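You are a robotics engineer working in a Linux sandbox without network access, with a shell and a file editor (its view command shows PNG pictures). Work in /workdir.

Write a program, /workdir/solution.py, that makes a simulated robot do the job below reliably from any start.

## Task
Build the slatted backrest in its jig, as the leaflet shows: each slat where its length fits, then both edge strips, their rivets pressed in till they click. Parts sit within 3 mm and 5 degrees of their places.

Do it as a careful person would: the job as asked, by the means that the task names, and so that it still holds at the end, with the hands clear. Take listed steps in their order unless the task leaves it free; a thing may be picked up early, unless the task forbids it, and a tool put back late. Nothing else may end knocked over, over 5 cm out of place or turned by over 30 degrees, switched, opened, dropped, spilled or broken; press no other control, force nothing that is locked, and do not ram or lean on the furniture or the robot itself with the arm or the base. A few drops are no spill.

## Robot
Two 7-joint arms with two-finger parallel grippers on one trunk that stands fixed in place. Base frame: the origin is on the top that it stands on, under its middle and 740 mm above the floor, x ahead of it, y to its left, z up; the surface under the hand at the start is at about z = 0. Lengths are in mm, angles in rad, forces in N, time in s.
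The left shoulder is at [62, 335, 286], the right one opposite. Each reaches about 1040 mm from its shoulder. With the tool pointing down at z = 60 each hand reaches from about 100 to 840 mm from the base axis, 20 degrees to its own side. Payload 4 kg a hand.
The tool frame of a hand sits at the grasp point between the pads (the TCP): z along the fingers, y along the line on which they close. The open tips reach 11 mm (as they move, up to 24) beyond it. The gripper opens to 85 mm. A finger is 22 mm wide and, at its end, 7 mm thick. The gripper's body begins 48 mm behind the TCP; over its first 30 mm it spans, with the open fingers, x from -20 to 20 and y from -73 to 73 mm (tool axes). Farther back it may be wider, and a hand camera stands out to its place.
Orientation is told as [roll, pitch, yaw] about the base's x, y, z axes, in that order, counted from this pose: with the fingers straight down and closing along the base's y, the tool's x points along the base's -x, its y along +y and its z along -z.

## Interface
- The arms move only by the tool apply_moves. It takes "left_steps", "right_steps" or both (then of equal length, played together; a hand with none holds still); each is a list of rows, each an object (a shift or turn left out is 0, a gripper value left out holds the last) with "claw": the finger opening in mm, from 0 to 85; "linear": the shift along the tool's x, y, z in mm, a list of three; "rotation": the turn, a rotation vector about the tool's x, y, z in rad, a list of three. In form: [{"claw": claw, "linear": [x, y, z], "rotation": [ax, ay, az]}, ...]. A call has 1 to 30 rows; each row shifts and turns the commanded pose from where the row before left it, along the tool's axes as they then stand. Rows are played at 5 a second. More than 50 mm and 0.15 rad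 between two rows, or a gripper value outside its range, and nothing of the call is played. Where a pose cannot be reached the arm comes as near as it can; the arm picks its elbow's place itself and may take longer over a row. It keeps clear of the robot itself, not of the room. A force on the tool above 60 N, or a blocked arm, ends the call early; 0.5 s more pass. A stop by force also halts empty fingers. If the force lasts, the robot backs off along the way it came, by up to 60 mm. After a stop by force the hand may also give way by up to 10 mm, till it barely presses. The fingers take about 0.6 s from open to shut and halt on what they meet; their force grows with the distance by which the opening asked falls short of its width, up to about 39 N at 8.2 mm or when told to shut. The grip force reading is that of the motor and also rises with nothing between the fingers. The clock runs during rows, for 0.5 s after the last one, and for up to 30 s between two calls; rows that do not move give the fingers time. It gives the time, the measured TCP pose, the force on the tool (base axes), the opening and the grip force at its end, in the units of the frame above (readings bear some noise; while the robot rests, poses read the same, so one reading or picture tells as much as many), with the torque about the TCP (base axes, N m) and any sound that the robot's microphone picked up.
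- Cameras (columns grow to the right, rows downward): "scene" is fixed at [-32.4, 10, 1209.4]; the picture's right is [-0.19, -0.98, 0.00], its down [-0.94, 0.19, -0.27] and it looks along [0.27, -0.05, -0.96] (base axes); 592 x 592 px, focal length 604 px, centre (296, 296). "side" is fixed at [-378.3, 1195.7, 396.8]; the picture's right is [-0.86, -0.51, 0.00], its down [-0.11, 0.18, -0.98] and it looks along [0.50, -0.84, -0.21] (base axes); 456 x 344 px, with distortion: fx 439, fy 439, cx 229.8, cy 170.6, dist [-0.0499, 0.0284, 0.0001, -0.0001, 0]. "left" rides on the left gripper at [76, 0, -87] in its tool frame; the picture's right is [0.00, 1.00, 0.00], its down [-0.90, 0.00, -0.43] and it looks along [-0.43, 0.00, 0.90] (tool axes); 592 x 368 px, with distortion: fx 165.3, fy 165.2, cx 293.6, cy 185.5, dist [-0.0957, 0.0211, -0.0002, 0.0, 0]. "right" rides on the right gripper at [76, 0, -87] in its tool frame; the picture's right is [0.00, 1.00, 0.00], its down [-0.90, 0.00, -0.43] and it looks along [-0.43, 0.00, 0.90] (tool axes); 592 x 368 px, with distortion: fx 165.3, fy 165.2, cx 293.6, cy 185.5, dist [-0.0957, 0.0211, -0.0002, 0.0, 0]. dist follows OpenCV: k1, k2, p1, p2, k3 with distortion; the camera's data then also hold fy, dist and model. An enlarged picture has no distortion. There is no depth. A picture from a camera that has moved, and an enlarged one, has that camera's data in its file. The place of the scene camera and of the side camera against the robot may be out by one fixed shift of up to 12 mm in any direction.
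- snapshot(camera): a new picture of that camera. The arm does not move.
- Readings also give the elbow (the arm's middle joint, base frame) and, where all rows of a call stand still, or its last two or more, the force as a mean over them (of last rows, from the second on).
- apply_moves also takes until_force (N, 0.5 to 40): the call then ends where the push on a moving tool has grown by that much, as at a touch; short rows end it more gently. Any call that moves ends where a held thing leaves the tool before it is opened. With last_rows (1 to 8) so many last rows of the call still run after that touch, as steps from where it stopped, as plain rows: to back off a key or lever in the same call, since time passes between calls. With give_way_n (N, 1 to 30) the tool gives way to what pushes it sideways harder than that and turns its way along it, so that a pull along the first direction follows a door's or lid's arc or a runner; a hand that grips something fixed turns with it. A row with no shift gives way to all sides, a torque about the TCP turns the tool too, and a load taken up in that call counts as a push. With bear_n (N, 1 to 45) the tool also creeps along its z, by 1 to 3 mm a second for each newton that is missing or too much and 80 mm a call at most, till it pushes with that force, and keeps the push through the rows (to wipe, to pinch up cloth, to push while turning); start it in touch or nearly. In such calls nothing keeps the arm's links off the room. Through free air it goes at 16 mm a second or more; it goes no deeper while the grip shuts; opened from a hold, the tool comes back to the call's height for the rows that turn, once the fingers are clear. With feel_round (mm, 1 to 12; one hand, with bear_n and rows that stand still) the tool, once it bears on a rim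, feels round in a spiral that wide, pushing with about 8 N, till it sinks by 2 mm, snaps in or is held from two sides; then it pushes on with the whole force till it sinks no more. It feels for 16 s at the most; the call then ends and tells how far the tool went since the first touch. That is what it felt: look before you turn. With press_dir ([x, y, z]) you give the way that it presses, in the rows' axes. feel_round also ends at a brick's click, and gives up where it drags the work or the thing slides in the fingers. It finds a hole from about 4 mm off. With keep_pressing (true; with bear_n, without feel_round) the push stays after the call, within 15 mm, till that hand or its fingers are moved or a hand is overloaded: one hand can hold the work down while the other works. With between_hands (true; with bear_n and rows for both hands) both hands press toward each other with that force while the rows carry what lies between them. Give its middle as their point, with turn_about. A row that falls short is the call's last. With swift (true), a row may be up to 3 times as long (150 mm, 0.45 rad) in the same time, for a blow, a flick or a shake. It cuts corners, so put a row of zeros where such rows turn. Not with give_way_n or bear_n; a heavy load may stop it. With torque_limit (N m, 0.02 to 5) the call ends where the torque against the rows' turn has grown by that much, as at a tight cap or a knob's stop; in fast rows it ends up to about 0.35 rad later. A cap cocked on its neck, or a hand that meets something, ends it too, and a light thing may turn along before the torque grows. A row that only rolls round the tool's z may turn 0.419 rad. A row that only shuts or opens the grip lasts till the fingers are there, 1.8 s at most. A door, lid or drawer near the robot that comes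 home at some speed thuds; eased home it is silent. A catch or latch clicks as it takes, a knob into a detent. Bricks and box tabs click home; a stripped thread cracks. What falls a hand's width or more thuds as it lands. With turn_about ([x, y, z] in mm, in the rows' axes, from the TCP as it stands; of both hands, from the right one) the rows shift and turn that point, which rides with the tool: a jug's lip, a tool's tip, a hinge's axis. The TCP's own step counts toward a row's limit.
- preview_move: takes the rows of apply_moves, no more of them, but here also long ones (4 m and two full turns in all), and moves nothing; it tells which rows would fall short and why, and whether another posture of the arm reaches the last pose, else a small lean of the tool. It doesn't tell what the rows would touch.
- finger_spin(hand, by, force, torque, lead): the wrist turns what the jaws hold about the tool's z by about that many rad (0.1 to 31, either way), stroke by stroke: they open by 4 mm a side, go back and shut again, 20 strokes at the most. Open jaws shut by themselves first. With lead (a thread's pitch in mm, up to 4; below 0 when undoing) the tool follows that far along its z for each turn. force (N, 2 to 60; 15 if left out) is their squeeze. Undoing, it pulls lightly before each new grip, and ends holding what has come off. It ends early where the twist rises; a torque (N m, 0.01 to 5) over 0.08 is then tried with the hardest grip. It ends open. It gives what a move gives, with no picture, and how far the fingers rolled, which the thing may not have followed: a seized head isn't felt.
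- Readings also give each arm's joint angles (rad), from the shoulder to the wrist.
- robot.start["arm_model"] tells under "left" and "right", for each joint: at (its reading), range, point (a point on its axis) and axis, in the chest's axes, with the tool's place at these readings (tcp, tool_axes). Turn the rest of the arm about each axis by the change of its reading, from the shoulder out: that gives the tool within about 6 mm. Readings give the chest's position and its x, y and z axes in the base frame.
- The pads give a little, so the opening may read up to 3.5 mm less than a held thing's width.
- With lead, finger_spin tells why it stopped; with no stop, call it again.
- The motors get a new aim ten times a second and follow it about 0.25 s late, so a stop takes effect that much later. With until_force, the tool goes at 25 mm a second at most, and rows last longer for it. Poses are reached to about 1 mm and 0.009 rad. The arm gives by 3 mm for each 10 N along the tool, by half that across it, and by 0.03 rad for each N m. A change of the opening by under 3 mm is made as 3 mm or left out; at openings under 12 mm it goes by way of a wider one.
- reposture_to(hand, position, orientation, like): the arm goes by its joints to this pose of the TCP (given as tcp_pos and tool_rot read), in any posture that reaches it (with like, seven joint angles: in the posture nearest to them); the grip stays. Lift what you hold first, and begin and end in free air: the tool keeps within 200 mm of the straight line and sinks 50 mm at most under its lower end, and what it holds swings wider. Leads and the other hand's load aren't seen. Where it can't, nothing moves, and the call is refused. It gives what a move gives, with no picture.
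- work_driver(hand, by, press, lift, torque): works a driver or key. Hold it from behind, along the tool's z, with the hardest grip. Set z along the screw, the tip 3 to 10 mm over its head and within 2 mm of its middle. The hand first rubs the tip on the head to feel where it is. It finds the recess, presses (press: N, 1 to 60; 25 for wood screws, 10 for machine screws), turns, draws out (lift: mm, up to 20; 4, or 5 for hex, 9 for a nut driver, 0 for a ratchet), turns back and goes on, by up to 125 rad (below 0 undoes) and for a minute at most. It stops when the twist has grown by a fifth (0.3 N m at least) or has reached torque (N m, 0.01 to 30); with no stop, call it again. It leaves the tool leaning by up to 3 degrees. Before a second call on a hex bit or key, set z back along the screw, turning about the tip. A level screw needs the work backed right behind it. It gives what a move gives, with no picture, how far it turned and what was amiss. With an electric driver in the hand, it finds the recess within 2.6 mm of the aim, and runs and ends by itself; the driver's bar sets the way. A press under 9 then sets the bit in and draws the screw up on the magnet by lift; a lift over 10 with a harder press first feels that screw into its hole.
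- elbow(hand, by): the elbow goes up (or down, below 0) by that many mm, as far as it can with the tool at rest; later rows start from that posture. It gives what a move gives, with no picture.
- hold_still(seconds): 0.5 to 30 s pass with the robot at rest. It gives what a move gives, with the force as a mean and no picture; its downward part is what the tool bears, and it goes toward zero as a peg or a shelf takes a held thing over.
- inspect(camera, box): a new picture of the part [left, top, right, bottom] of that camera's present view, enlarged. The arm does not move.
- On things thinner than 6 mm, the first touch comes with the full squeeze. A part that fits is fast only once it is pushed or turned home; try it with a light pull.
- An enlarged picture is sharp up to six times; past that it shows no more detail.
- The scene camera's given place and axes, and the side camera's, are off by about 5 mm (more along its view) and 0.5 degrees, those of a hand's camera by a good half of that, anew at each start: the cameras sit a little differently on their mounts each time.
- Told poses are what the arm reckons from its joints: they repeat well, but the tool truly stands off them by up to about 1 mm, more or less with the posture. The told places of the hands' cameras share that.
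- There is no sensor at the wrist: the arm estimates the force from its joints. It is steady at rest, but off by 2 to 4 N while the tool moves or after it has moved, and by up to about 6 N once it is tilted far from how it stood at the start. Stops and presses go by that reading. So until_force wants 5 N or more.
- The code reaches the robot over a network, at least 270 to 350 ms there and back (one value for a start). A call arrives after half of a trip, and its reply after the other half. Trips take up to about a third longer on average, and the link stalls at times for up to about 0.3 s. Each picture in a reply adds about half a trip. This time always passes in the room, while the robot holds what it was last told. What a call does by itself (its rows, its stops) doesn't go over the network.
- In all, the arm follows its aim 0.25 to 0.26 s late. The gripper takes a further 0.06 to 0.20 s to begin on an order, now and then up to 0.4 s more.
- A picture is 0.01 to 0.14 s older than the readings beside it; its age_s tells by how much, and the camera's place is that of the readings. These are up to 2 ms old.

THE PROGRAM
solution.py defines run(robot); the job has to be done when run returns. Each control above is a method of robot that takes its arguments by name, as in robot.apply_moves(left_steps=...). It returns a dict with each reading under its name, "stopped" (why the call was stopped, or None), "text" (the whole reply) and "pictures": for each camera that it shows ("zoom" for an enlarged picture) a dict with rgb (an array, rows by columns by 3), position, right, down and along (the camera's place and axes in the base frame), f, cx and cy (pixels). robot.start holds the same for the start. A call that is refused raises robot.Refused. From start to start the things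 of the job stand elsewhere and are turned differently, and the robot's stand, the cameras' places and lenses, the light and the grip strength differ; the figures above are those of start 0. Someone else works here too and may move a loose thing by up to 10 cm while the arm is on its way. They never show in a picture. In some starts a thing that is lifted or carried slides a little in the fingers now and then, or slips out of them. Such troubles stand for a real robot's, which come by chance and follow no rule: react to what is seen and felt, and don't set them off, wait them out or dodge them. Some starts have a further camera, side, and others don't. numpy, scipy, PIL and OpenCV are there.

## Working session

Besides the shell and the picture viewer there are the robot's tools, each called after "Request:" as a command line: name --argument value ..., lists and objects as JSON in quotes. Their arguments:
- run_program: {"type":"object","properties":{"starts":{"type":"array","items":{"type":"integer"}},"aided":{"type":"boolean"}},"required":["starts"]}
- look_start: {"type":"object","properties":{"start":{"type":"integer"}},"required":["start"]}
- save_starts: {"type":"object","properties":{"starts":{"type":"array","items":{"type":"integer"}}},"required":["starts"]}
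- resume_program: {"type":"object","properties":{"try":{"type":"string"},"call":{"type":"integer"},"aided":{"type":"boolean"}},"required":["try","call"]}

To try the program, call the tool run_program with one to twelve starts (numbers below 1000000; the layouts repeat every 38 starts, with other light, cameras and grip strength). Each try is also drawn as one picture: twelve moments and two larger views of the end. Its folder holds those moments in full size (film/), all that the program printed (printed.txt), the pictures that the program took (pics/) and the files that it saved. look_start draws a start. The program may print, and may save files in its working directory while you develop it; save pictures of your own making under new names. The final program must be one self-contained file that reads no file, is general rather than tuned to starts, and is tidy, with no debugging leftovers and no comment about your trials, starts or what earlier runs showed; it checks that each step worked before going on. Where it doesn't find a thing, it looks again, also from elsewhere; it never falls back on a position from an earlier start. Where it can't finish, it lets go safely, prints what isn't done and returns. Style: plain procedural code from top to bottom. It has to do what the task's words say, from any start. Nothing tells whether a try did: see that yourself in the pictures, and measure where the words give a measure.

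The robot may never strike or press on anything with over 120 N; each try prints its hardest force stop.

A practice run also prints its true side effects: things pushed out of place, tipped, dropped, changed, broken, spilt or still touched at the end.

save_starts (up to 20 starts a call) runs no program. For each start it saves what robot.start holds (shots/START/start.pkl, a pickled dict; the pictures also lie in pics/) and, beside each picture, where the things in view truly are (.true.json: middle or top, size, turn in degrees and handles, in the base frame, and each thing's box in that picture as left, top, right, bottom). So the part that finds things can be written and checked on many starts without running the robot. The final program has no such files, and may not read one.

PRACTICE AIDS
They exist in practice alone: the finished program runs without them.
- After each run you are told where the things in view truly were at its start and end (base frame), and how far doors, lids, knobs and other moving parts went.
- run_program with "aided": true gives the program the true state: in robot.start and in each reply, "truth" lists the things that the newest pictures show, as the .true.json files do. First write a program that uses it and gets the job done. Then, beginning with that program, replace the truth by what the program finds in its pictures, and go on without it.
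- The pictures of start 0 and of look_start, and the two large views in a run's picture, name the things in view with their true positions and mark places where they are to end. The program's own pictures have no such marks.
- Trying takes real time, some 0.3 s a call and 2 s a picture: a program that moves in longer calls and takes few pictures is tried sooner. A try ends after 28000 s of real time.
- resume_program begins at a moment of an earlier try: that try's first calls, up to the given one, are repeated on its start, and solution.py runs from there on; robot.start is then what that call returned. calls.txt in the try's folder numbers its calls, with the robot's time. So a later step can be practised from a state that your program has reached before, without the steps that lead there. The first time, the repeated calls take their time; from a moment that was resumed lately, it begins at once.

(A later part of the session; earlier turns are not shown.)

Request:
run_program --starts '[211,179,165,187,153,159,161,168,156,158,162,164]'

```text
start 211: the program ran to its end; ended at 1309 s after 722 calls; force stops 0; side effects: none; picture: runs/054_start211/film.png
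truly, at the start (base frame, mm): back slat middle [246.0, 153.0, 14.0], turned 1.0 degrees; back slat middle [298.0, 214.0, 14.0], turned 0.0 degrees; back slat middle [265.0, 252.0, 14.0], turned 0.0 degrees; back slat middle [310.0, 315.0, 14.0], turned -5.0 degrees; back slat middle [295.0, -333.0, 14.0], turned -1.0 degrees; back slat middle [257.0, -385.0, 14.0], turned 0.0 degrees; back slat middle [306.0, -456.0, 14.0], turned 2.0 degrees; edge strip middle [238.0, 378.0, 4.0], turned -85.0 degrees; edge strip middle [272.0, -579.0, 4.0], turned 121.0 degrees; push rivet middle [108.0, -197.0, 8.0], turned -53.0 degrees; push rivet middle [29.0, -176.0, 8.0], turned -86.0 degrees; push rivet middle [381.0, -268.0, 8.0], turned -38.0 degrees; push rivet middle [141.0, -267.0, 8.0], turned -98.0 degrees; leaflet middle [603.0, -138.0, 133.0], turned -91.0 degrees; backrest frame middle [311.0, -65.0, 19.0], turned -90.0 degrees
truly, at the end (base frame, mm): back slat middle [312.0, -65.0, 30.0], turned 90.0 degrees; back slat middle [228.0, -65.0, 30.0], turned 90.0 degrees; back slat middle [368.0, -65.0, 30.0], turned -90.0 degrees; back slat middle [284.0, -65.0, 30.0], turned -90.0 degrees; back slat middle [395.0, -66.0, 30.0], turned -90.0 degrees; back slat middle [256.0, -65.0, 30.0], turned 90.0 degrees; back slat middle [340.0, -65.0, 30.0], turned 90.0 degrees; edge strip middle [312.0, 60.0, 28.0], turned -100.0 degrees; edge strip middle [312.0, -190.0, 28.0], turned 100.0 degrees; push rivet middle [201.0, -209.0, 28.0], turned 111.0 degrees; push rivet middle [423.0, 41.0, 28.0], turned -127.0 degrees; push rivet middle [423.0, -171.0, 28.0], turned 51.0 degrees; push rivet middle [201.0, 79.0, 28.0], turned -114.0 degrees; cross screwdriver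 middle [450.0, 577.0, 101.0], turned -90.0 degrees; arm pad middle [276.0, 470.0, 14.0], turned -90.0 degrees; electric cross screwdriver middle [450.0, 662.0, 159.0], turned -90.0 degrees
The backrest is built.
events slat 2: slipped; rivet 3: slipped; rivet 4: does not lie where it was seen clicks 4 1755 s real 90 cpu

start 179: the program ran to its end; ended at 1148 s after 670 calls; force stops 0; side effects: none; picture: runs/054_start179/film.png
truly, at the start (base frame, mm): back slat middle [306.0, -240.0, 14.0], turned 0.0 degrees; back slat middle [291.0, -199.0, 14.0], turned -178.0 degrees; back slat middle [316.0, -147.0, 14.0], turned -2.0 degrees; back slat middle [291.0, 8.0, 14.0], turned 3.0 degrees; back slat middle [44.0, -708.0, 14.0], turned -176.0 degrees; back slat middle [295.0, -803.0, 14.0], turned 1.0 degrees; back slat middle [197.0, -868.0, 14.0], turned 0.0 degrees; edge strip middle [186.0, -69.0, 4.0], turned -81.0 degrees; edge strip middle [391.0, -943.0, 4.0], turned -106.0 degrees; push rivet middle [136.0, -609.0, 8.0], turned -141.0 degrees; push rivet middle [266.0, -765.0, 8.0], turned -61.0 degrees; push rivet middle [8.0, -565.0, 8.0], turned 87.0 degrees; push rivet middle [350.0, -750.0, 8.0], turned 6.0 degrees; cross screwdriver middle [450.0, 177.0, 101.0], turned -90.0 degrees; arm pad middle [276.0, 70.0, 14.0], turned -90.0 degrees; electric cross screwdriver middle [450.0, 262.0, 159.0], turned -90.0 degrees
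truly, at the end (base frame, mm): back slat middle [312.0, -464.0, 30.0], turned -90.0 degrees; back slat middle [227.0, -464.0, 30.0], turned 90.0 degrees; back slat middle [368.0, -464.0, 30.0], turned -90.0 degrees; back slat middle [284.0, -464.0, 30.0], turned -90.0 degrees; back slat middle [396.0, -465.0, 30.0], turned -90.0 degrees; back slat middle [256.0, -465.0, 30.0], turned -90.0 degrees; back slat middle [340.0, -465.0, 30.0], turned 90.0 degrees; edge strip middle [312.0, -340.0, 28.0], turned -100.0 degrees; edge strip middle [312.0, -590.0, 28.0], turned 100.0 degrees; push rivet middle [200.0, -608.0, 28.0], turned -175.0 degrees; push rivet middle [423.0, -359.0, 28.0], turned -58.0 degrees; push rivet middle [201.0, -321.0, 28.0], turned -16.0 degrees; push rivet middle [423.0, -571.0, 28.0], turned -67.0 degrees; arm column middle [316.0, 605.0, 42.0], turned 90.0 degrees; pad screw middle [181.0, 438.0, 19.0], turned -90.0 degrees; height trigger middle [186.0, 573.0, 8.0], turned 90.0 degrees
truly, parts that move: way bar (green end pushed in: it drives in; red: o slides from -5 (shut) to 5 (open) mm: 5 at the start, 5 to 5 on the way, 5 at the end
The backrest is built.
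events strip 2: does not lie in its seat; rivet 1: the rivet does not stand in its clicks 4 1500 s real 93 cpu

start 165: the program ran to its end; ended at 1777 s after 927 calls; force stops 0; side effects: none; picture: runs/054_start165/film.png
truly, at the start (base frame, mm): back slat middle [291.0, 116.0, 14.0], turned 4.0 degrees; back slat middle [356.0, 160.0, 14.0], turned 0.0 degrees; back slat middle [348.0, 207.0, 14.0], turned -3.0 degrees; back slat middle [407.0, 256.0, 14.0], turned 2.0 degrees; back slat middle [289.0, -400.0, 14.0], turned 177.0 degrees; back slat middle [384.0, -448.0, 14.0], turned -2.0 degrees; back slat middle [309.0, -496.0, 14.0], turned 3.0 degrees; edge strip middle [301.0, 326.0, 4.0], turned -93.0 degrees; edge strip middle [341.0, -540.0, 4.0], turned -90.0 degrees; push rivet middle [194.0, -235.0, 12.0], turned 179.0 degrees; push rivet middle [314.0, -653.0, 8.0], turned 146.0 degrees; push rivet middle [305.0, -580.0, 8.0], turned -15.0 degrees; push rivet middle [448.0, -392.0, 8.0], turned -91.0 degrees; backrest frame middle [361.0, -115.0, 19.0], turned -90.0 degrees; leaflet middle [664.0, -75.0, 133.0], turned -88.0 degrees
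truly, at the end (base frame, mm): back slat middle [361.0, -116.0, 30.0], turned 90.0 degrees; back slat middle [277.0, -116.0, 30.0], turned -90.0 degrees; back slat middle [417.0, -116.0, 30.0], turned -90.0 degrees; back slat middle [333.0, -116.0, 30.0], turned -90.0 degrees; back slat middle [445.0, -116.0, 30.0], turned 90.0 degrees; back slat middle [305.0, -116.0, 30.0], turned -90.0 degrees; back slat middle [389.0, -116.0, 30.0], turned -90.0 degrees; edge strip middle [361.0, 9.0, 28.0], turned 80.0 degrees; edge strip middle [361.0, -241.0, 28.0], turned -80.0 degrees; push rivet middle [250.0, -260.0, 28.0], turned -101.0 degrees; push rivet middle [250.0, 28.0, 28.0], turned -143.0 degrees; push rivet middle [472.0, -10.0, 28.0], turned 83.0 degrees; push rivet middle [472.0, -222.0, 28.0], turned 44.0 degrees; arm pad middle [326.0, 420.0, 14.0], turned -90.0 degrees; cross screwdriver middle [500.0, 527.0, 101.0], turned -90.0 degrees; electric cross screwdriver middle [500.0, 612.0, 159.0], turned -90.0 degrees
The backrest is built.
events slat 3: slipped; slat 3: it is another slat; slat 4: does not lie where it was seen; slat 7: turned in the fingers; strip 1: slipped; strip 2: does not lie in its seat; rivet 1: does not lie where it was seen; rivet 1: does not lie where it was seen; rivet 1: slipped; rivet 2: does not lie where it was seen; rivet 3: does not lie where it was seen; rivet 4: does not lie where it was seen clicks 4 2236 s real 149 cpu

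start 187: the program ran to its end; ended at 1296 s after 687 calls; force stops 0; side effects: none; picture: runs/054_start187/film.png
truly, at the start (base frame, mm): back slat middle [145.0, 63.0, 14.0], turned 78.0 degrees; back slat middle [310.0, 240.0, 14.0], turned 2.0 degrees; back slat middle [378.0, 301.0, 14.0], turned 3.0 degrees; back slat middle [450.0, 347.0, 14.0], turned 1.0 degrees; back slat middle [335.0, -290.0, 14.0], turned 3.0 degrees; back slat middle [338.0, -348.0, 14.0], turned 0.0 degrees; back slat middle [396.0, -399.0, 14.0], turned -3.0 degrees; edge strip middle [279.0, 407.0, 4.0], turned -85.0 degrees; edge strip middle [322.0, -450.0, 4.0], turned -90.0 degrees; push rivet middle [497.0, -215.0, 12.0], turned -99.0 degrees; push rivet middle [457.0, -529.0, 8.0], turned -1.0 degrees; push rivet middle [163.0, -129.0, 8.0], turned 172.0 degrees; push rivet middle [84.0, -219.0, 8.0], turned -163.0 degrees; leaflet middle [630.0, 30.0, 133.0], turned -90.0 degrees; backrest frame middle [361.0, -15.0, 19.0], turned -90.0 degrees
truly, at the end (base frame, mm): back slat middle [362.0, -15.0, 30.0], turned 90.0 degrees; back slat middle [278.0, -15.0, 30.0], turned 90.0 degrees; back slat middle [418.0, -15.0, 30.0], turned 90.0 degrees; back slat middle [334.0, -15.0, 30.0], turned 90.0 degrees; back slat middle [445.0, -15.0, 30.0], turned 90.0 degrees; back slat middle [306.0, -15.0, 30.0], turned 90.0 degrees; back slat middle [390.0, -15.0, 30.0], turned -90.0 degrees; edge strip middle [361.0, 110.0, 28.0], turned -100.0 degrees; edge strip middle [362.0, -140.0, 28.0], turned -80.0 degrees; push rivet middle [473.0, -121.0, 28.0], turned -68.0 degrees; push rivet middle [250.0, 128.0, 28.0], turned 51.0 degrees; push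 rivet middle [472.0, 91.0, 28.0], turned 72.0 degrees; push rivet middle [251.0, -159.0, 28.0], turned 121.0 degrees; arm pad middle [326.0, 520.0, 14.0], turned -90.0 degrees; cross screwdriver middle [500.0, 627.0, 101.0], turned -90.0 degrees; pad plate middle [356.0, 605.0, 6.0], turned -90.0 degrees
The backrest is built.
events rivet 4: slipped clicks 4 1701 s real 85 cpu

start 153: the program ran to its end; ended at 1149 s after 639 calls; force stops 0; side effects: none; picture: runs/054_start153/film.png
truly, at the start (base frame, mm): back slat middle [344.0, 120.0, 14.0], turned -6.0 degrees; back slat middle [399.0, 171.0, 14.0], turned 0.0 degrees; back slat middle [341.0, 214.0, 14.0], turned 0.0 degrees; back slat middle [353.0, 264.0, 14.0], turned -2.0 degrees; back slat middle [361.0, -663.0, 14.0], turned 9.0 degrees; back slat middle [239.0, -406.0, 14.0], turned -10.0 degrees; back slat middle [318.0, -490.0, 14.0], turned -7.0 degrees; edge strip middle [377.0, 340.0, 4.0], turned 101.0 degrees; edge strip middle [376.0, -561.0, 4.0], turned -90.0 degrees; push rivet middle [412.0, -364.0, 8.0], turned -93.0 degrees; push rivet middle [149.0, -136.0, 8.0], turned -129.0 degrees; push rivet middle [146.0, -230.0, 8.0], turned 151.0 degrees; push rivet middle [185.0, -313.0, 8.0], turned -148.0 degrees; leaflet middle [655.0, -111.0, 133.0], turned -90.0 degrees; backrest frame middle [361.0, -115.0, 19.0], turned -90.0 degrees
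truly, at the end (base frame, mm): back slat middle [362.0, -116.0, 30.0], turned -90.0 degrees; back slat middle [278.0, -115.0, 30.0], turned -90.0 degrees; back slat middle [418.0, -116.0, 30.0], turned 90.0 degrees; back slat middle [334.0, -116.0, 30.0], turned -90.0 degrees; back slat middle [446.0, -116.0, 30.0], turned 90.0 degrees; back slat middle [306.0, -116.0, 30.0], turned 90.0 degrees; back slat middle [390.0, -116.0, 30.0], turned -90.0 degrees; edge strip middle [362.0, 9.0, 28.0], turned 80.0 degrees; edge strip middle [362.0, -241.0, 28.0], turned -80.0 degrees; push rivet middle [473.0, -222.0, 28.0], turned -7.0 degrees; push rivet middle [473.0, -10.0, 28.0], turned 69.0 degrees; push rivet middle [251.0, 28.0, 28.0], turned 156.0 degrees; push rivet middle [251.0, -260.0, 28.0], turned 79.0 degrees; arm pad middle [326.0, 420.0, 14.0], turned -90.0 degrees; cross screwdriver middle [500.0, 527.0, 101.0], turned -90.0 degrees; electric cross screwdriver middle [500.0, 612.0, 159.0], turned -90.0 degrees
The backrest is built.
events  clicks 4 1585 s real 72 cpu

start 159: the program ran to its end; ended at 1208 s after 649 calls; force stops 0; side effects: none; picture: runs/054_start159/film.png
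truly, at the start (base frame, mm): back slat middle [208.0, 200.0, 14.0], turned -169.0 degrees; back slat middle [394.0, 264.0, 14.0], turned 0.0 degrees; back slat middle [380.0, 315.0, 14.0], turned 1.0 degrees; back slat middle [384.0, 367.0, 14.0], turned 4.0 degrees; back slat middle [393.0, -286.0, 14.0], turned -2.0 degrees; back slat middle [368.0, -334.0, 14.0], turned 3.0 degrees; back slat middle [396.0, -393.0, 14.0], turned 6.0 degrees; edge strip middle [345.0, 442.0, 4.0], turned 85.0 degrees; edge strip middle [282.0, -549.0, 4.0], turned 105.0 degrees; push rivet middle [132.0, -152.0, 8.0], turned 137.0 degrees; push rivet middle [87.0, -154.0, 8.0], turned 114.0 degrees; push rivet middle [160.0, -79.0, 8.0], turned -131.0 degrees; push rivet middle [143.0, -221.0, 8.0], turned -14.0 degrees; backrest frame middle [361.0, -15.0, 19.0], turned -90.0 degrees; leaflet middle [645.0, -42.0, 133.0], turned -95.0 degrees
truly, at the end (base frame, mm): back slat middle [361.0, -16.0, 30.0], turned -90.0 degrees; back slat middle [277.0, -16.0, 30.0], turned -90.0 degrees; back slat middle [417.0, -16.0, 30.0], turned 90.0 degrees; back slat middle [333.0, -16.0, 30.0], turned 90.0 degrees; back slat middle [445.0, -15.0, 30.0], turned -90.0 degrees; back slat middle [306.0, -16.0, 30.0], turned 90.0 degrees; back slat middle [389.0, -16.0, 30.0], turned 90.0 degrees; edge strip middle [361.0, 109.0, 28.0], turned -100.0 degrees; edge strip middle [361.0, -141.0, 28.0], turned 100.0 degrees; push rivet middle [250.0, 128.0, 28.0], turned 17.0 degrees; push rivet middle [472.0, 90.0, 28.0], turned -84.0 degrees; push rivet middle [472.0, -122.0, 28.0], turned 66.0 degrees; push rivet middle [250.0, -159.0, 28.0], turned 174.0 degrees; arm pad middle [326.0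, 520.0, 14.0], turned -90.0 degrees; cross screwdriver middle [500.0, 627.0, 101.0], turned -90.0 degrees; pad plate middle [356.0, 605.0, 6.0], turned -90.0 degrees
The backrest is built.
events strip 1: does not lie in its seat; rivet 2: does not lie where it was seen clicks 4 1731 s real 78 cpu

start 161: the program ran to its end; ended at 1097 s after 615 calls; force stops 0; side effects: none; picture: runs/054_start161/film.png
truly, at the start (base frame, mm): back slat middle [173.0, 197.0, 14.0], turned 1.0 degrees; back slat middle [372.0, 262.0, 14.0], turned 5.0 degrees; back slat middle [409.0, 327.0, 14.0], turned 3.0 degrees; back slat middle [363.0, 372.0, 14.0], turned 0.0 degrees; back slat middle [356.0, -290.0, 14.0], turned 0.0 degrees; back slat middle [402.0, -337.0, 14.0], turned 0.0 degrees; back slat middle [398.0, -386.0, 14.0], turned -3.0 degrees; edge strip middle [395.0, 421.0, 4.0], turned -89.0 degrees; edge strip middle [338.0, -475.0, 4.0], turned -90.0 degrees; push rivet middle [318.0, -527.0, 8.0], turned -107.0 degrees; push rivet middle [351.0, -268.0, 8.0], turned -107.0 degrees; push rivet middle [282.0, -204.0, 10.0], turned -92.0 degrees; push rivet middle [516.0, -248.0, 8.0], turned -100.0 degrees; leaflet middle [664.0, -81.0, 133.0], turned -91.0 degrees; backrest frame middle [361.0, -15.0, 19.0], turned -90.0 degrees
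truly, at the end (base frame, mm): back slat middle [362.0, -15.0, 30.0], turned 90.0 degrees; back slat middle [278.0, -15.0, 30.0], turned -90.0 degrees; back slat middle [418.0, -16.0, 30.0], turned 90.0 degrees; back slat middle [334.0, -16.0, 30.0], turned -90.0 degrees; back slat middle [446.0, -15.0, 30.0], turned -90.0 degrees; back slat middle [306.0, -15.0, 30.0], turned -90.0 degrees; back slat middle [390.0, -15.0, 30.0], turned -90.0 degrees; edge strip middle [362.0, 110.0, 28.0], turned -100.0 degrees; edge strip middle [362.0, -140.0, 28.0], turned -80.0 degrees; push rivet middle [251.0, 129.0, 28.0], turned -147.0 degrees; push rivet middle [251.0, -159.0, 28.0], turned 126.0 degrees; push rivet middle [473.0, 91.0, 28.0], turned 52.0 degrees; push rivet middle [473.0, -122.0, 28.0], turned 68.0 degrees; arm pad middle [326.0, 520.0, 14.0], turned -90.0 degrees; cross screwdriver middle [500.0, 627.0, 101.0], turned -90.0 degrees; pad plate middle [356.0, 605.0, 6.0], turned -90.0 degrees
The backrest is built.
events  clicks 4 1587 s real 73 cpu

start 168: the program ran to its end; ended at 1213 s after 716 calls; force stops 0; side effects: none; picture: runs/054_start168/film.png
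truly, at the start (base frame, mm): back slat middle [367.0, 208.0, 14.0], turned 1.0 degrees; back slat middle [356.0, 260.0, 14.0], turned 0.0 degrees; back slat middle [286.0, 307.0, 14.0], turned 1.0 degrees; back slat middle [126.0, 78.0, 14.0], turned -99.0 degrees; back slat middle [370.0, -289.0, 14.0], turned 3.0 degrees; back slat middle [371.0, -333.0, 14.0], turned 1.0 degrees; back slat middle [346.0, -380.0, 14.0], turned 0.0 degrees; edge strip middle [279.0, 405.0, 4.0], turned 67.0 degrees; edge strip middle [331.0, -444.0, 4.0], turned -87.0 degrees; push rivet middle [147.0, -170.0, 8.0], turned -154.0 degrees; push rivet middle [93.0, -98.0, 8.0], turned -18.0 degrees; push rivet middle [254.0, -204.0, 10.0], turned -100.0 degrees; push rivet middle [171.0, -397.0, 8.0], turned -133.0 degrees; leaflet middle [641.0, 22.0, 133.0], turned -85.0 degrees; backrest frame middle [361.0, -15.0, 19.0], turned -90.0 degrees
truly, at the end (base frame, mm): back slat middle [362.0, -16.0, 30.0], turned 90.0 degrees; back slat middle [278.0, -16.0, 30.0], turned -90.0 degrees; back slat middle [418.0, -16.0, 30.0], turned 90.0 degrees; back slat middle [334.0, -16.0, 30.0], turned -90.0 degrees; back slat middle [446.0, -16.0, 30.0], turned 90.0 degrees; back slat middle [306.0, -16.0, 30.0], turned 90.0 degrees; back slat middle [390.0, -16.0, 30.0], turned -90.0 degrees; edge strip middle [362.0, 109.0, 28.0], turned 80.0 degrees; edge strip middle [361.0, -141.0, 28.0], turned -81.0 degrees; push rivet middle [250.0, -159.0, 28.0], turned 109.0 degrees; push rivet middle [473.0, 90.0, 28.0], turned -59.0 degrees; push rivet middle [472.0, -122.0, 28.0], turned 176.0 degrees; push rivet middle [251.0, 128.0, 28.0], turned -126.0 degrees; arm pad middle [326.0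, 520.0, 14.0], turned -90.0 degrees; cross screwdriver middle [500.0, 627.0, 101.0], turned -90.0 degrees; pad plate middle [356.0, 605.0, 6.0], turned -90.0 degrees
The backrest is built.
events slat 1: does not lie where it was seen; strip 1: does not lie in its seat clicks 4 1749 s real 90 cpu

start 156: the program ran to its end; ended at 1130 s after 647 calls; force stops 0; side effects: none; picture: runs/054_start156/film.png
truly, at the start (base frame, mm): back slat middle [376.0, 205.0, 14.0], turned 0.0 degrees; back slat middle [406.0, 253.0, 14.0], turned -1.0 degrees; back slat middle [345.0, 301.0, 14.0], turned -4.0 degrees; back slat middle [388.0, 363.0, 14.0], turned -5.0 degrees; back slat middle [337.0, -293.0, 14.0], turned 1.0 degrees; back slat middle [286.0, -337.0, 14.0], turned -177.0 degrees; back slat middle [376.0, -419.0, 14.0], turned -3.0 degrees; edge strip middle [187.0, 435.0, 4.0], turned 102.0 degrees; edge strip middle [392.0, -474.0, 4.0], turned -91.0 degrees; push rivet middle [140.0, -11.0, 8.0], turned -165.0 degrees; push rivet middle [275.0, -215.0, 6.0], turned -84.0 degrees; push rivet middle [162.0, -110.0, 8.0], turned -150.0 degrees; push rivet middle [482.0, -260.0, 8.0], turned -117.0 degrees; leaflet middle [635.0, -5.0, 133.0], turned -92.0 degrees; backrest frame middle [361.0, -15.0, 19.0], turned -90.0 degrees
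truly, at the end (base frame, mm): back slat middle [362.0, -16.0, 30.0], turned 90.0 degrees; back slat middle [278.0, -15.0, 30.0], turned -90.0 degrees; back slat middle [418.0, -15.0, 30.0], turned -90.0 degrees; back slat middle [334.0, -15.0, 30.0], turned -90.0 degrees; back slat middle [446.0, -15.0, 30.0], turned 90.0 degrees; back slat middle [306.0, -15.0, 30.0], turned -90.0 degrees; back slat middle [390.0, -15.0, 30.0], turned -90.0 degrees; edge strip middle [362.0, 110.0, 28.0], turned 80.0 degrees; edge strip middle [361.0, -141.0, 28.0], turned -81.0 degrees; push rivet middle [473.0, 90.0, 28.0], turned -87.0 degrees; push rivet middle [250.0, -159.0, 28.0], turned 136.0 degrees; push rivet middle [251.0, 129.0, 28.0], turned -174.0 degrees; push rivet middle [472.0, -122.0, 28.0], turned 79.0 degrees; arm pad middle [326.0, 520.0, 14.0], turned -90.0 degrees; cross screwdriver middle [500.0, 627.0, 101.0], turned -90.0 degrees; pad plate middle [356.0, 605.0, 6.0], turned -90.0 degrees
truly, parts that move: way bar (green end pushed in: it drives in; red: o slides from -5 (shut) to 5 (open) mm: 5 at the start, 5 to 5 on the way, 5 at the end
The backrest is built.
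events strip 1: does not lie in its seat clicks 4 1568 s real 83 cpu

start 158: the program ran to its end; ended at 1862 s after 1078 calls; force stops 4, the hardest at 182 N; side effects: pressed on wally+ with the arm or base; picture: runs/054_start158/film.png
truly, at the start (base frame, mm): back slat middle [309.0, 205.0, 14.0], turned -1.0 degrees; back slat middle [404.0, 268.0, 14.0], turned -1.0 degrees; back slat middle [323.0, 335.0, 14.0], turned -2.0 degrees; back slat middle [277.0, 384.0, 14.0], turned 0.0 degrees; back slat middle [430.0, -280.0, 14.0], turned 176.0 degrees; back slat middle [394.0, -347.0, 14.0], turned 0.0 degrees; back slat middle [276.0, -400.0, 14.0], turned -2.0 degrees; edge strip middle [221.0, 451.0, 4.0], turned -91.0 degrees; edge strip middle [345.0, -452.0, 4.0], turned -91.0 degrees; push rivet middle [82.0, -136.0, 8.0], turned -125.0 degrees; push rivet middle [192.0, -106.0, 8.0], turned 160.0 degrees; push rivet middle [186.0, -346.0, 8.0], turned -11.0 degrees; push rivet middle [249.0, -563.0, 8.0], turned -135.0 degrees; leaflet middle [626.0, 20.0, 133.0], turned -89.0 degrees; backrest frame middle [361.0, -15.0, 19.0], turned -90.0 degrees
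truly, at the end (base frame, mm): back slat middle [361.0, -16.0, 30.0], turned -90.0 degrees; back slat middle [276.0, -15.0, 30.0], turned -90.0 degrees; back slat middle [417.0, -16.0, 30.0], turned -90.0 degrees; back slat middle [333.0, -16.0, 30.0], turned -90.0 degrees; back slat middle [445.0, -16.0, 30.0], turned 90.0 degrees; back slat middle [305.0, -16.0, 30.0], turned 90.0 degrees; back slat middle [389.0, -16.0, 30.0], turned -90.0 degrees; edge strip middle [360.0, 109.0, 28.0], turned -100.0 degrees; edge strip middle [360.0, -141.0, 28.0], turned -81.0 degrees; push rivet middle [471.0, 90.0, 28.0], turned 121.0 degrees; push rivet middle [471.0, -122.0, 28.0], turned -47.0 degrees; push rivet middle [249.0, -160.0, 28.0], turned 117.0 degrees; push rivet middle [249.0, 128.0, 28.0], turned -146.0 degrees; arm pad middle [326.0, 520.0, 14.0], turned -90.0 degrees; cross screwdriver middle [500.0, 627.0, 101.0], turned -90.0 degrees; pad plate middle [356.0, 605.0, 6.0], turned -90.0 degrees
The backrest is built.
events slat 4: does not lie where it was seen; slat 5: slipped; strip 2: does not lie in its seat; rivet 1: the rivet does not go into the ; rivet 2: slipped; rivet 3: the rivet does not go into the  clicks 4 3455 s real 142 cpu

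start 162: the program ran to its end; ended at 1212 s after 699 calls; force stops 0; side effects: none; picture: runs/054_start162/film.png
truly, at the start (base frame, mm): back slat middle [356.0, 210.0, 14.0], turned 0.0 degrees; back slat middle [356.0, 256.0, 14.0], turned 1.0 degrees; back slat middle [358.0, 309.0, 14.0], turned -2.0 degrees; back slat middle [457.0, 372.0, 14.0], turned -9.0 degrees; back slat middle [367.0, -287.0, 14.0], turned 3.0 degrees; back slat middle [375.0, -335.0, 14.0], turned 0.0 degrees; back slat middle [375.0, -386.0, 14.0], turned -174.0 degrees; edge strip middle [234.0, 454.0, 4.0], turned -93.0 degrees; edge strip middle [252.0, -438.0, 4.0], turned -90.0 degrees; push rivet middle [198.0, -242.0, 8.0], turned -137.0 degrees; push rivet middle [414.0, -510.0, 8.0], turned -67.0 degrees; push rivet middle [118.0, -63.0, 8.0], turned -172.0 degrees; push rivet middle [196.0, -8.0, 8.0], turned -41.0 degrees; leaflet middle [641.0, 70.0, 133.0], turned -88.0 degrees; backrest frame middle [361.0, -15.0, 19.0], turned -90.0 degrees; arm pad middle [326.0, 520.0, 14.0], turned -90.0 degrees
truly, at the end (base frame, mm): back slat middle [362.0, -16.0, 30.0], turned 90.0 degrees; back slat middle [278.0, -15.0, 30.0], turned -90.0 degrees; back slat middle [418.0, -15.0, 30.0], turned -90.0 degrees; back slat middle [334.0, -16.0, 30.0], turned -90.0 degrees; back slat middle [446.0, -15.0, 30.0], turned 90.0 degrees; back slat middle [306.0, -15.0, 30.0], turned 90.0 degrees; back slat middle [390.0, -16.0, 30.0], turned -90.0 degrees; edge strip middle [362.0, 110.0, 28.0], turned -100.0 degrees; edge strip middle [362.0, -140.0, 28.0], turned -80.0 degrees; push rivet middle [473.0, -122.0, 28.0], turned -19.0 degrees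; push rivet middle [251.0, 128.0, 28.0], turned -149.0 degrees; push rivet middle [473.0, 91.0, 28.0], turned -76.0 degrees; push rivet middle [251.0, -159.0, 28.0], turned 153.0 degrees; arm pad middle [326.0, 520.0, 14.0], turned -90.0 degrees; cross screwdriver middle [500.0, 627.0, 101.0], turned -90.0 degrees; pad plate middle [356.0, 605.0, 6.0], turned -90.0 degrees
The backrest is built.
events  clicks 4 1724 s real 90 cpu

start 164: the program ran to its end; ended at 1382 s after 794 calls; force stops 0; side effects: none; picture: runs/054_start164/film.png
truly, at the start (base frame, mm): back slat middle [335.0, 117.0, 14.0], turned -1.0 degrees; back slat middle [358.0, 162.0, 14.0], turned -1.0 degrees; back slat middle [369.0, 205.0, 14.0], turned -2.0 degrees; back slat middle [233.0, 260.0, 14.0], turned -4.0 degrees; back slat middle [378.0, -402.0, 14.0], turned -3.0 degrees; back slat middle [457.0, -449.0, 14.0], turned 0.0 degrees; back slat middle [431.0, -496.0, 14.0], turned -3.0 degrees; edge strip middle [245.0, 337.0, 4.0], turned 86.0 degrees; edge strip middle [166.0, -556.0, 4.0], turned 77.0 degrees; push rivet middle [367.0, -305.0, 10.0], turned -87.0 degrees; push rivet middle [446.0, -309.0, 8.0], turned -92.0 degrees; push rivet middle [396.0, -590.0, 8.0], turned 18.0 degrees; push rivet middle [479.0, -345.0, 8.0], turned -125.0 degrees; backrest frame middle [361.0, -115.0, 19.0], turned -90.0 degrees; leaflet middle [658.0, -206.0, 133.0], turned -93.0 degrees
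truly, at the end (base frame, mm): back slat middle [362.0, -116.0, 30.0], turned 90.0 degrees; back slat middle [278.0, -116.0, 30.0], turned -90.0 degrees; back slat middle [418.0, -116.0, 30.0], turned -90.0 degrees; back slat middle [334.0, -116.0, 30.0], turned -90.0 degrees; back slat middle [446.0, -115.0, 30.0], turned -90.0 degrees; back slat middle [306.0, -115.0, 30.0], turned 90.0 degrees; back slat middle [390.0, -116.0, 30.0], turned -90.0 degrees; edge strip middle [362.0, 9.0, 28.0], turned -100.0 degrees; edge strip middle [362.0, -241.0, 28.0], turned 100.0 degrees; push rivet middle [473.0, -10.0, 28.0], turned 14.0 degrees; push rivet middle [473.0, -222.0, 28.0], turned 47.0 degrees; push rivet middle [251.0, 28.0, 28.0], turned -134.0 degrees; push rivet middle [251.0, -259.0, 28.0], turned 81.0 degrees; arm pad middle [326.0, 420.0, 14.0], turned -90.0 degrees; cross screwdriver middle [500.0, 528.0, 101.0], turned -90.0 degrees; electric cross screwdriver middle [500.0, 613.0, 159.0], turned -90.0 degrees
truly, parts that move: way bar (green end pushed in: it drives in; red: o slides from -5 (shut) to 5 (open) mm: 5 at the start, 5 to 5 on the way, 5 at the end
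The backrest is built.
events slat 6: slipped; rivet 1: does not lie where it was seen; rivet 1: slipped; rivet 2: does not lie where it was seen; rivet 2: does not lie where it was seen; rivet 4: does not lie where it was seen; rivet 4: does not lie where it was seen clicks 4 1903 s real 105 cpu
```

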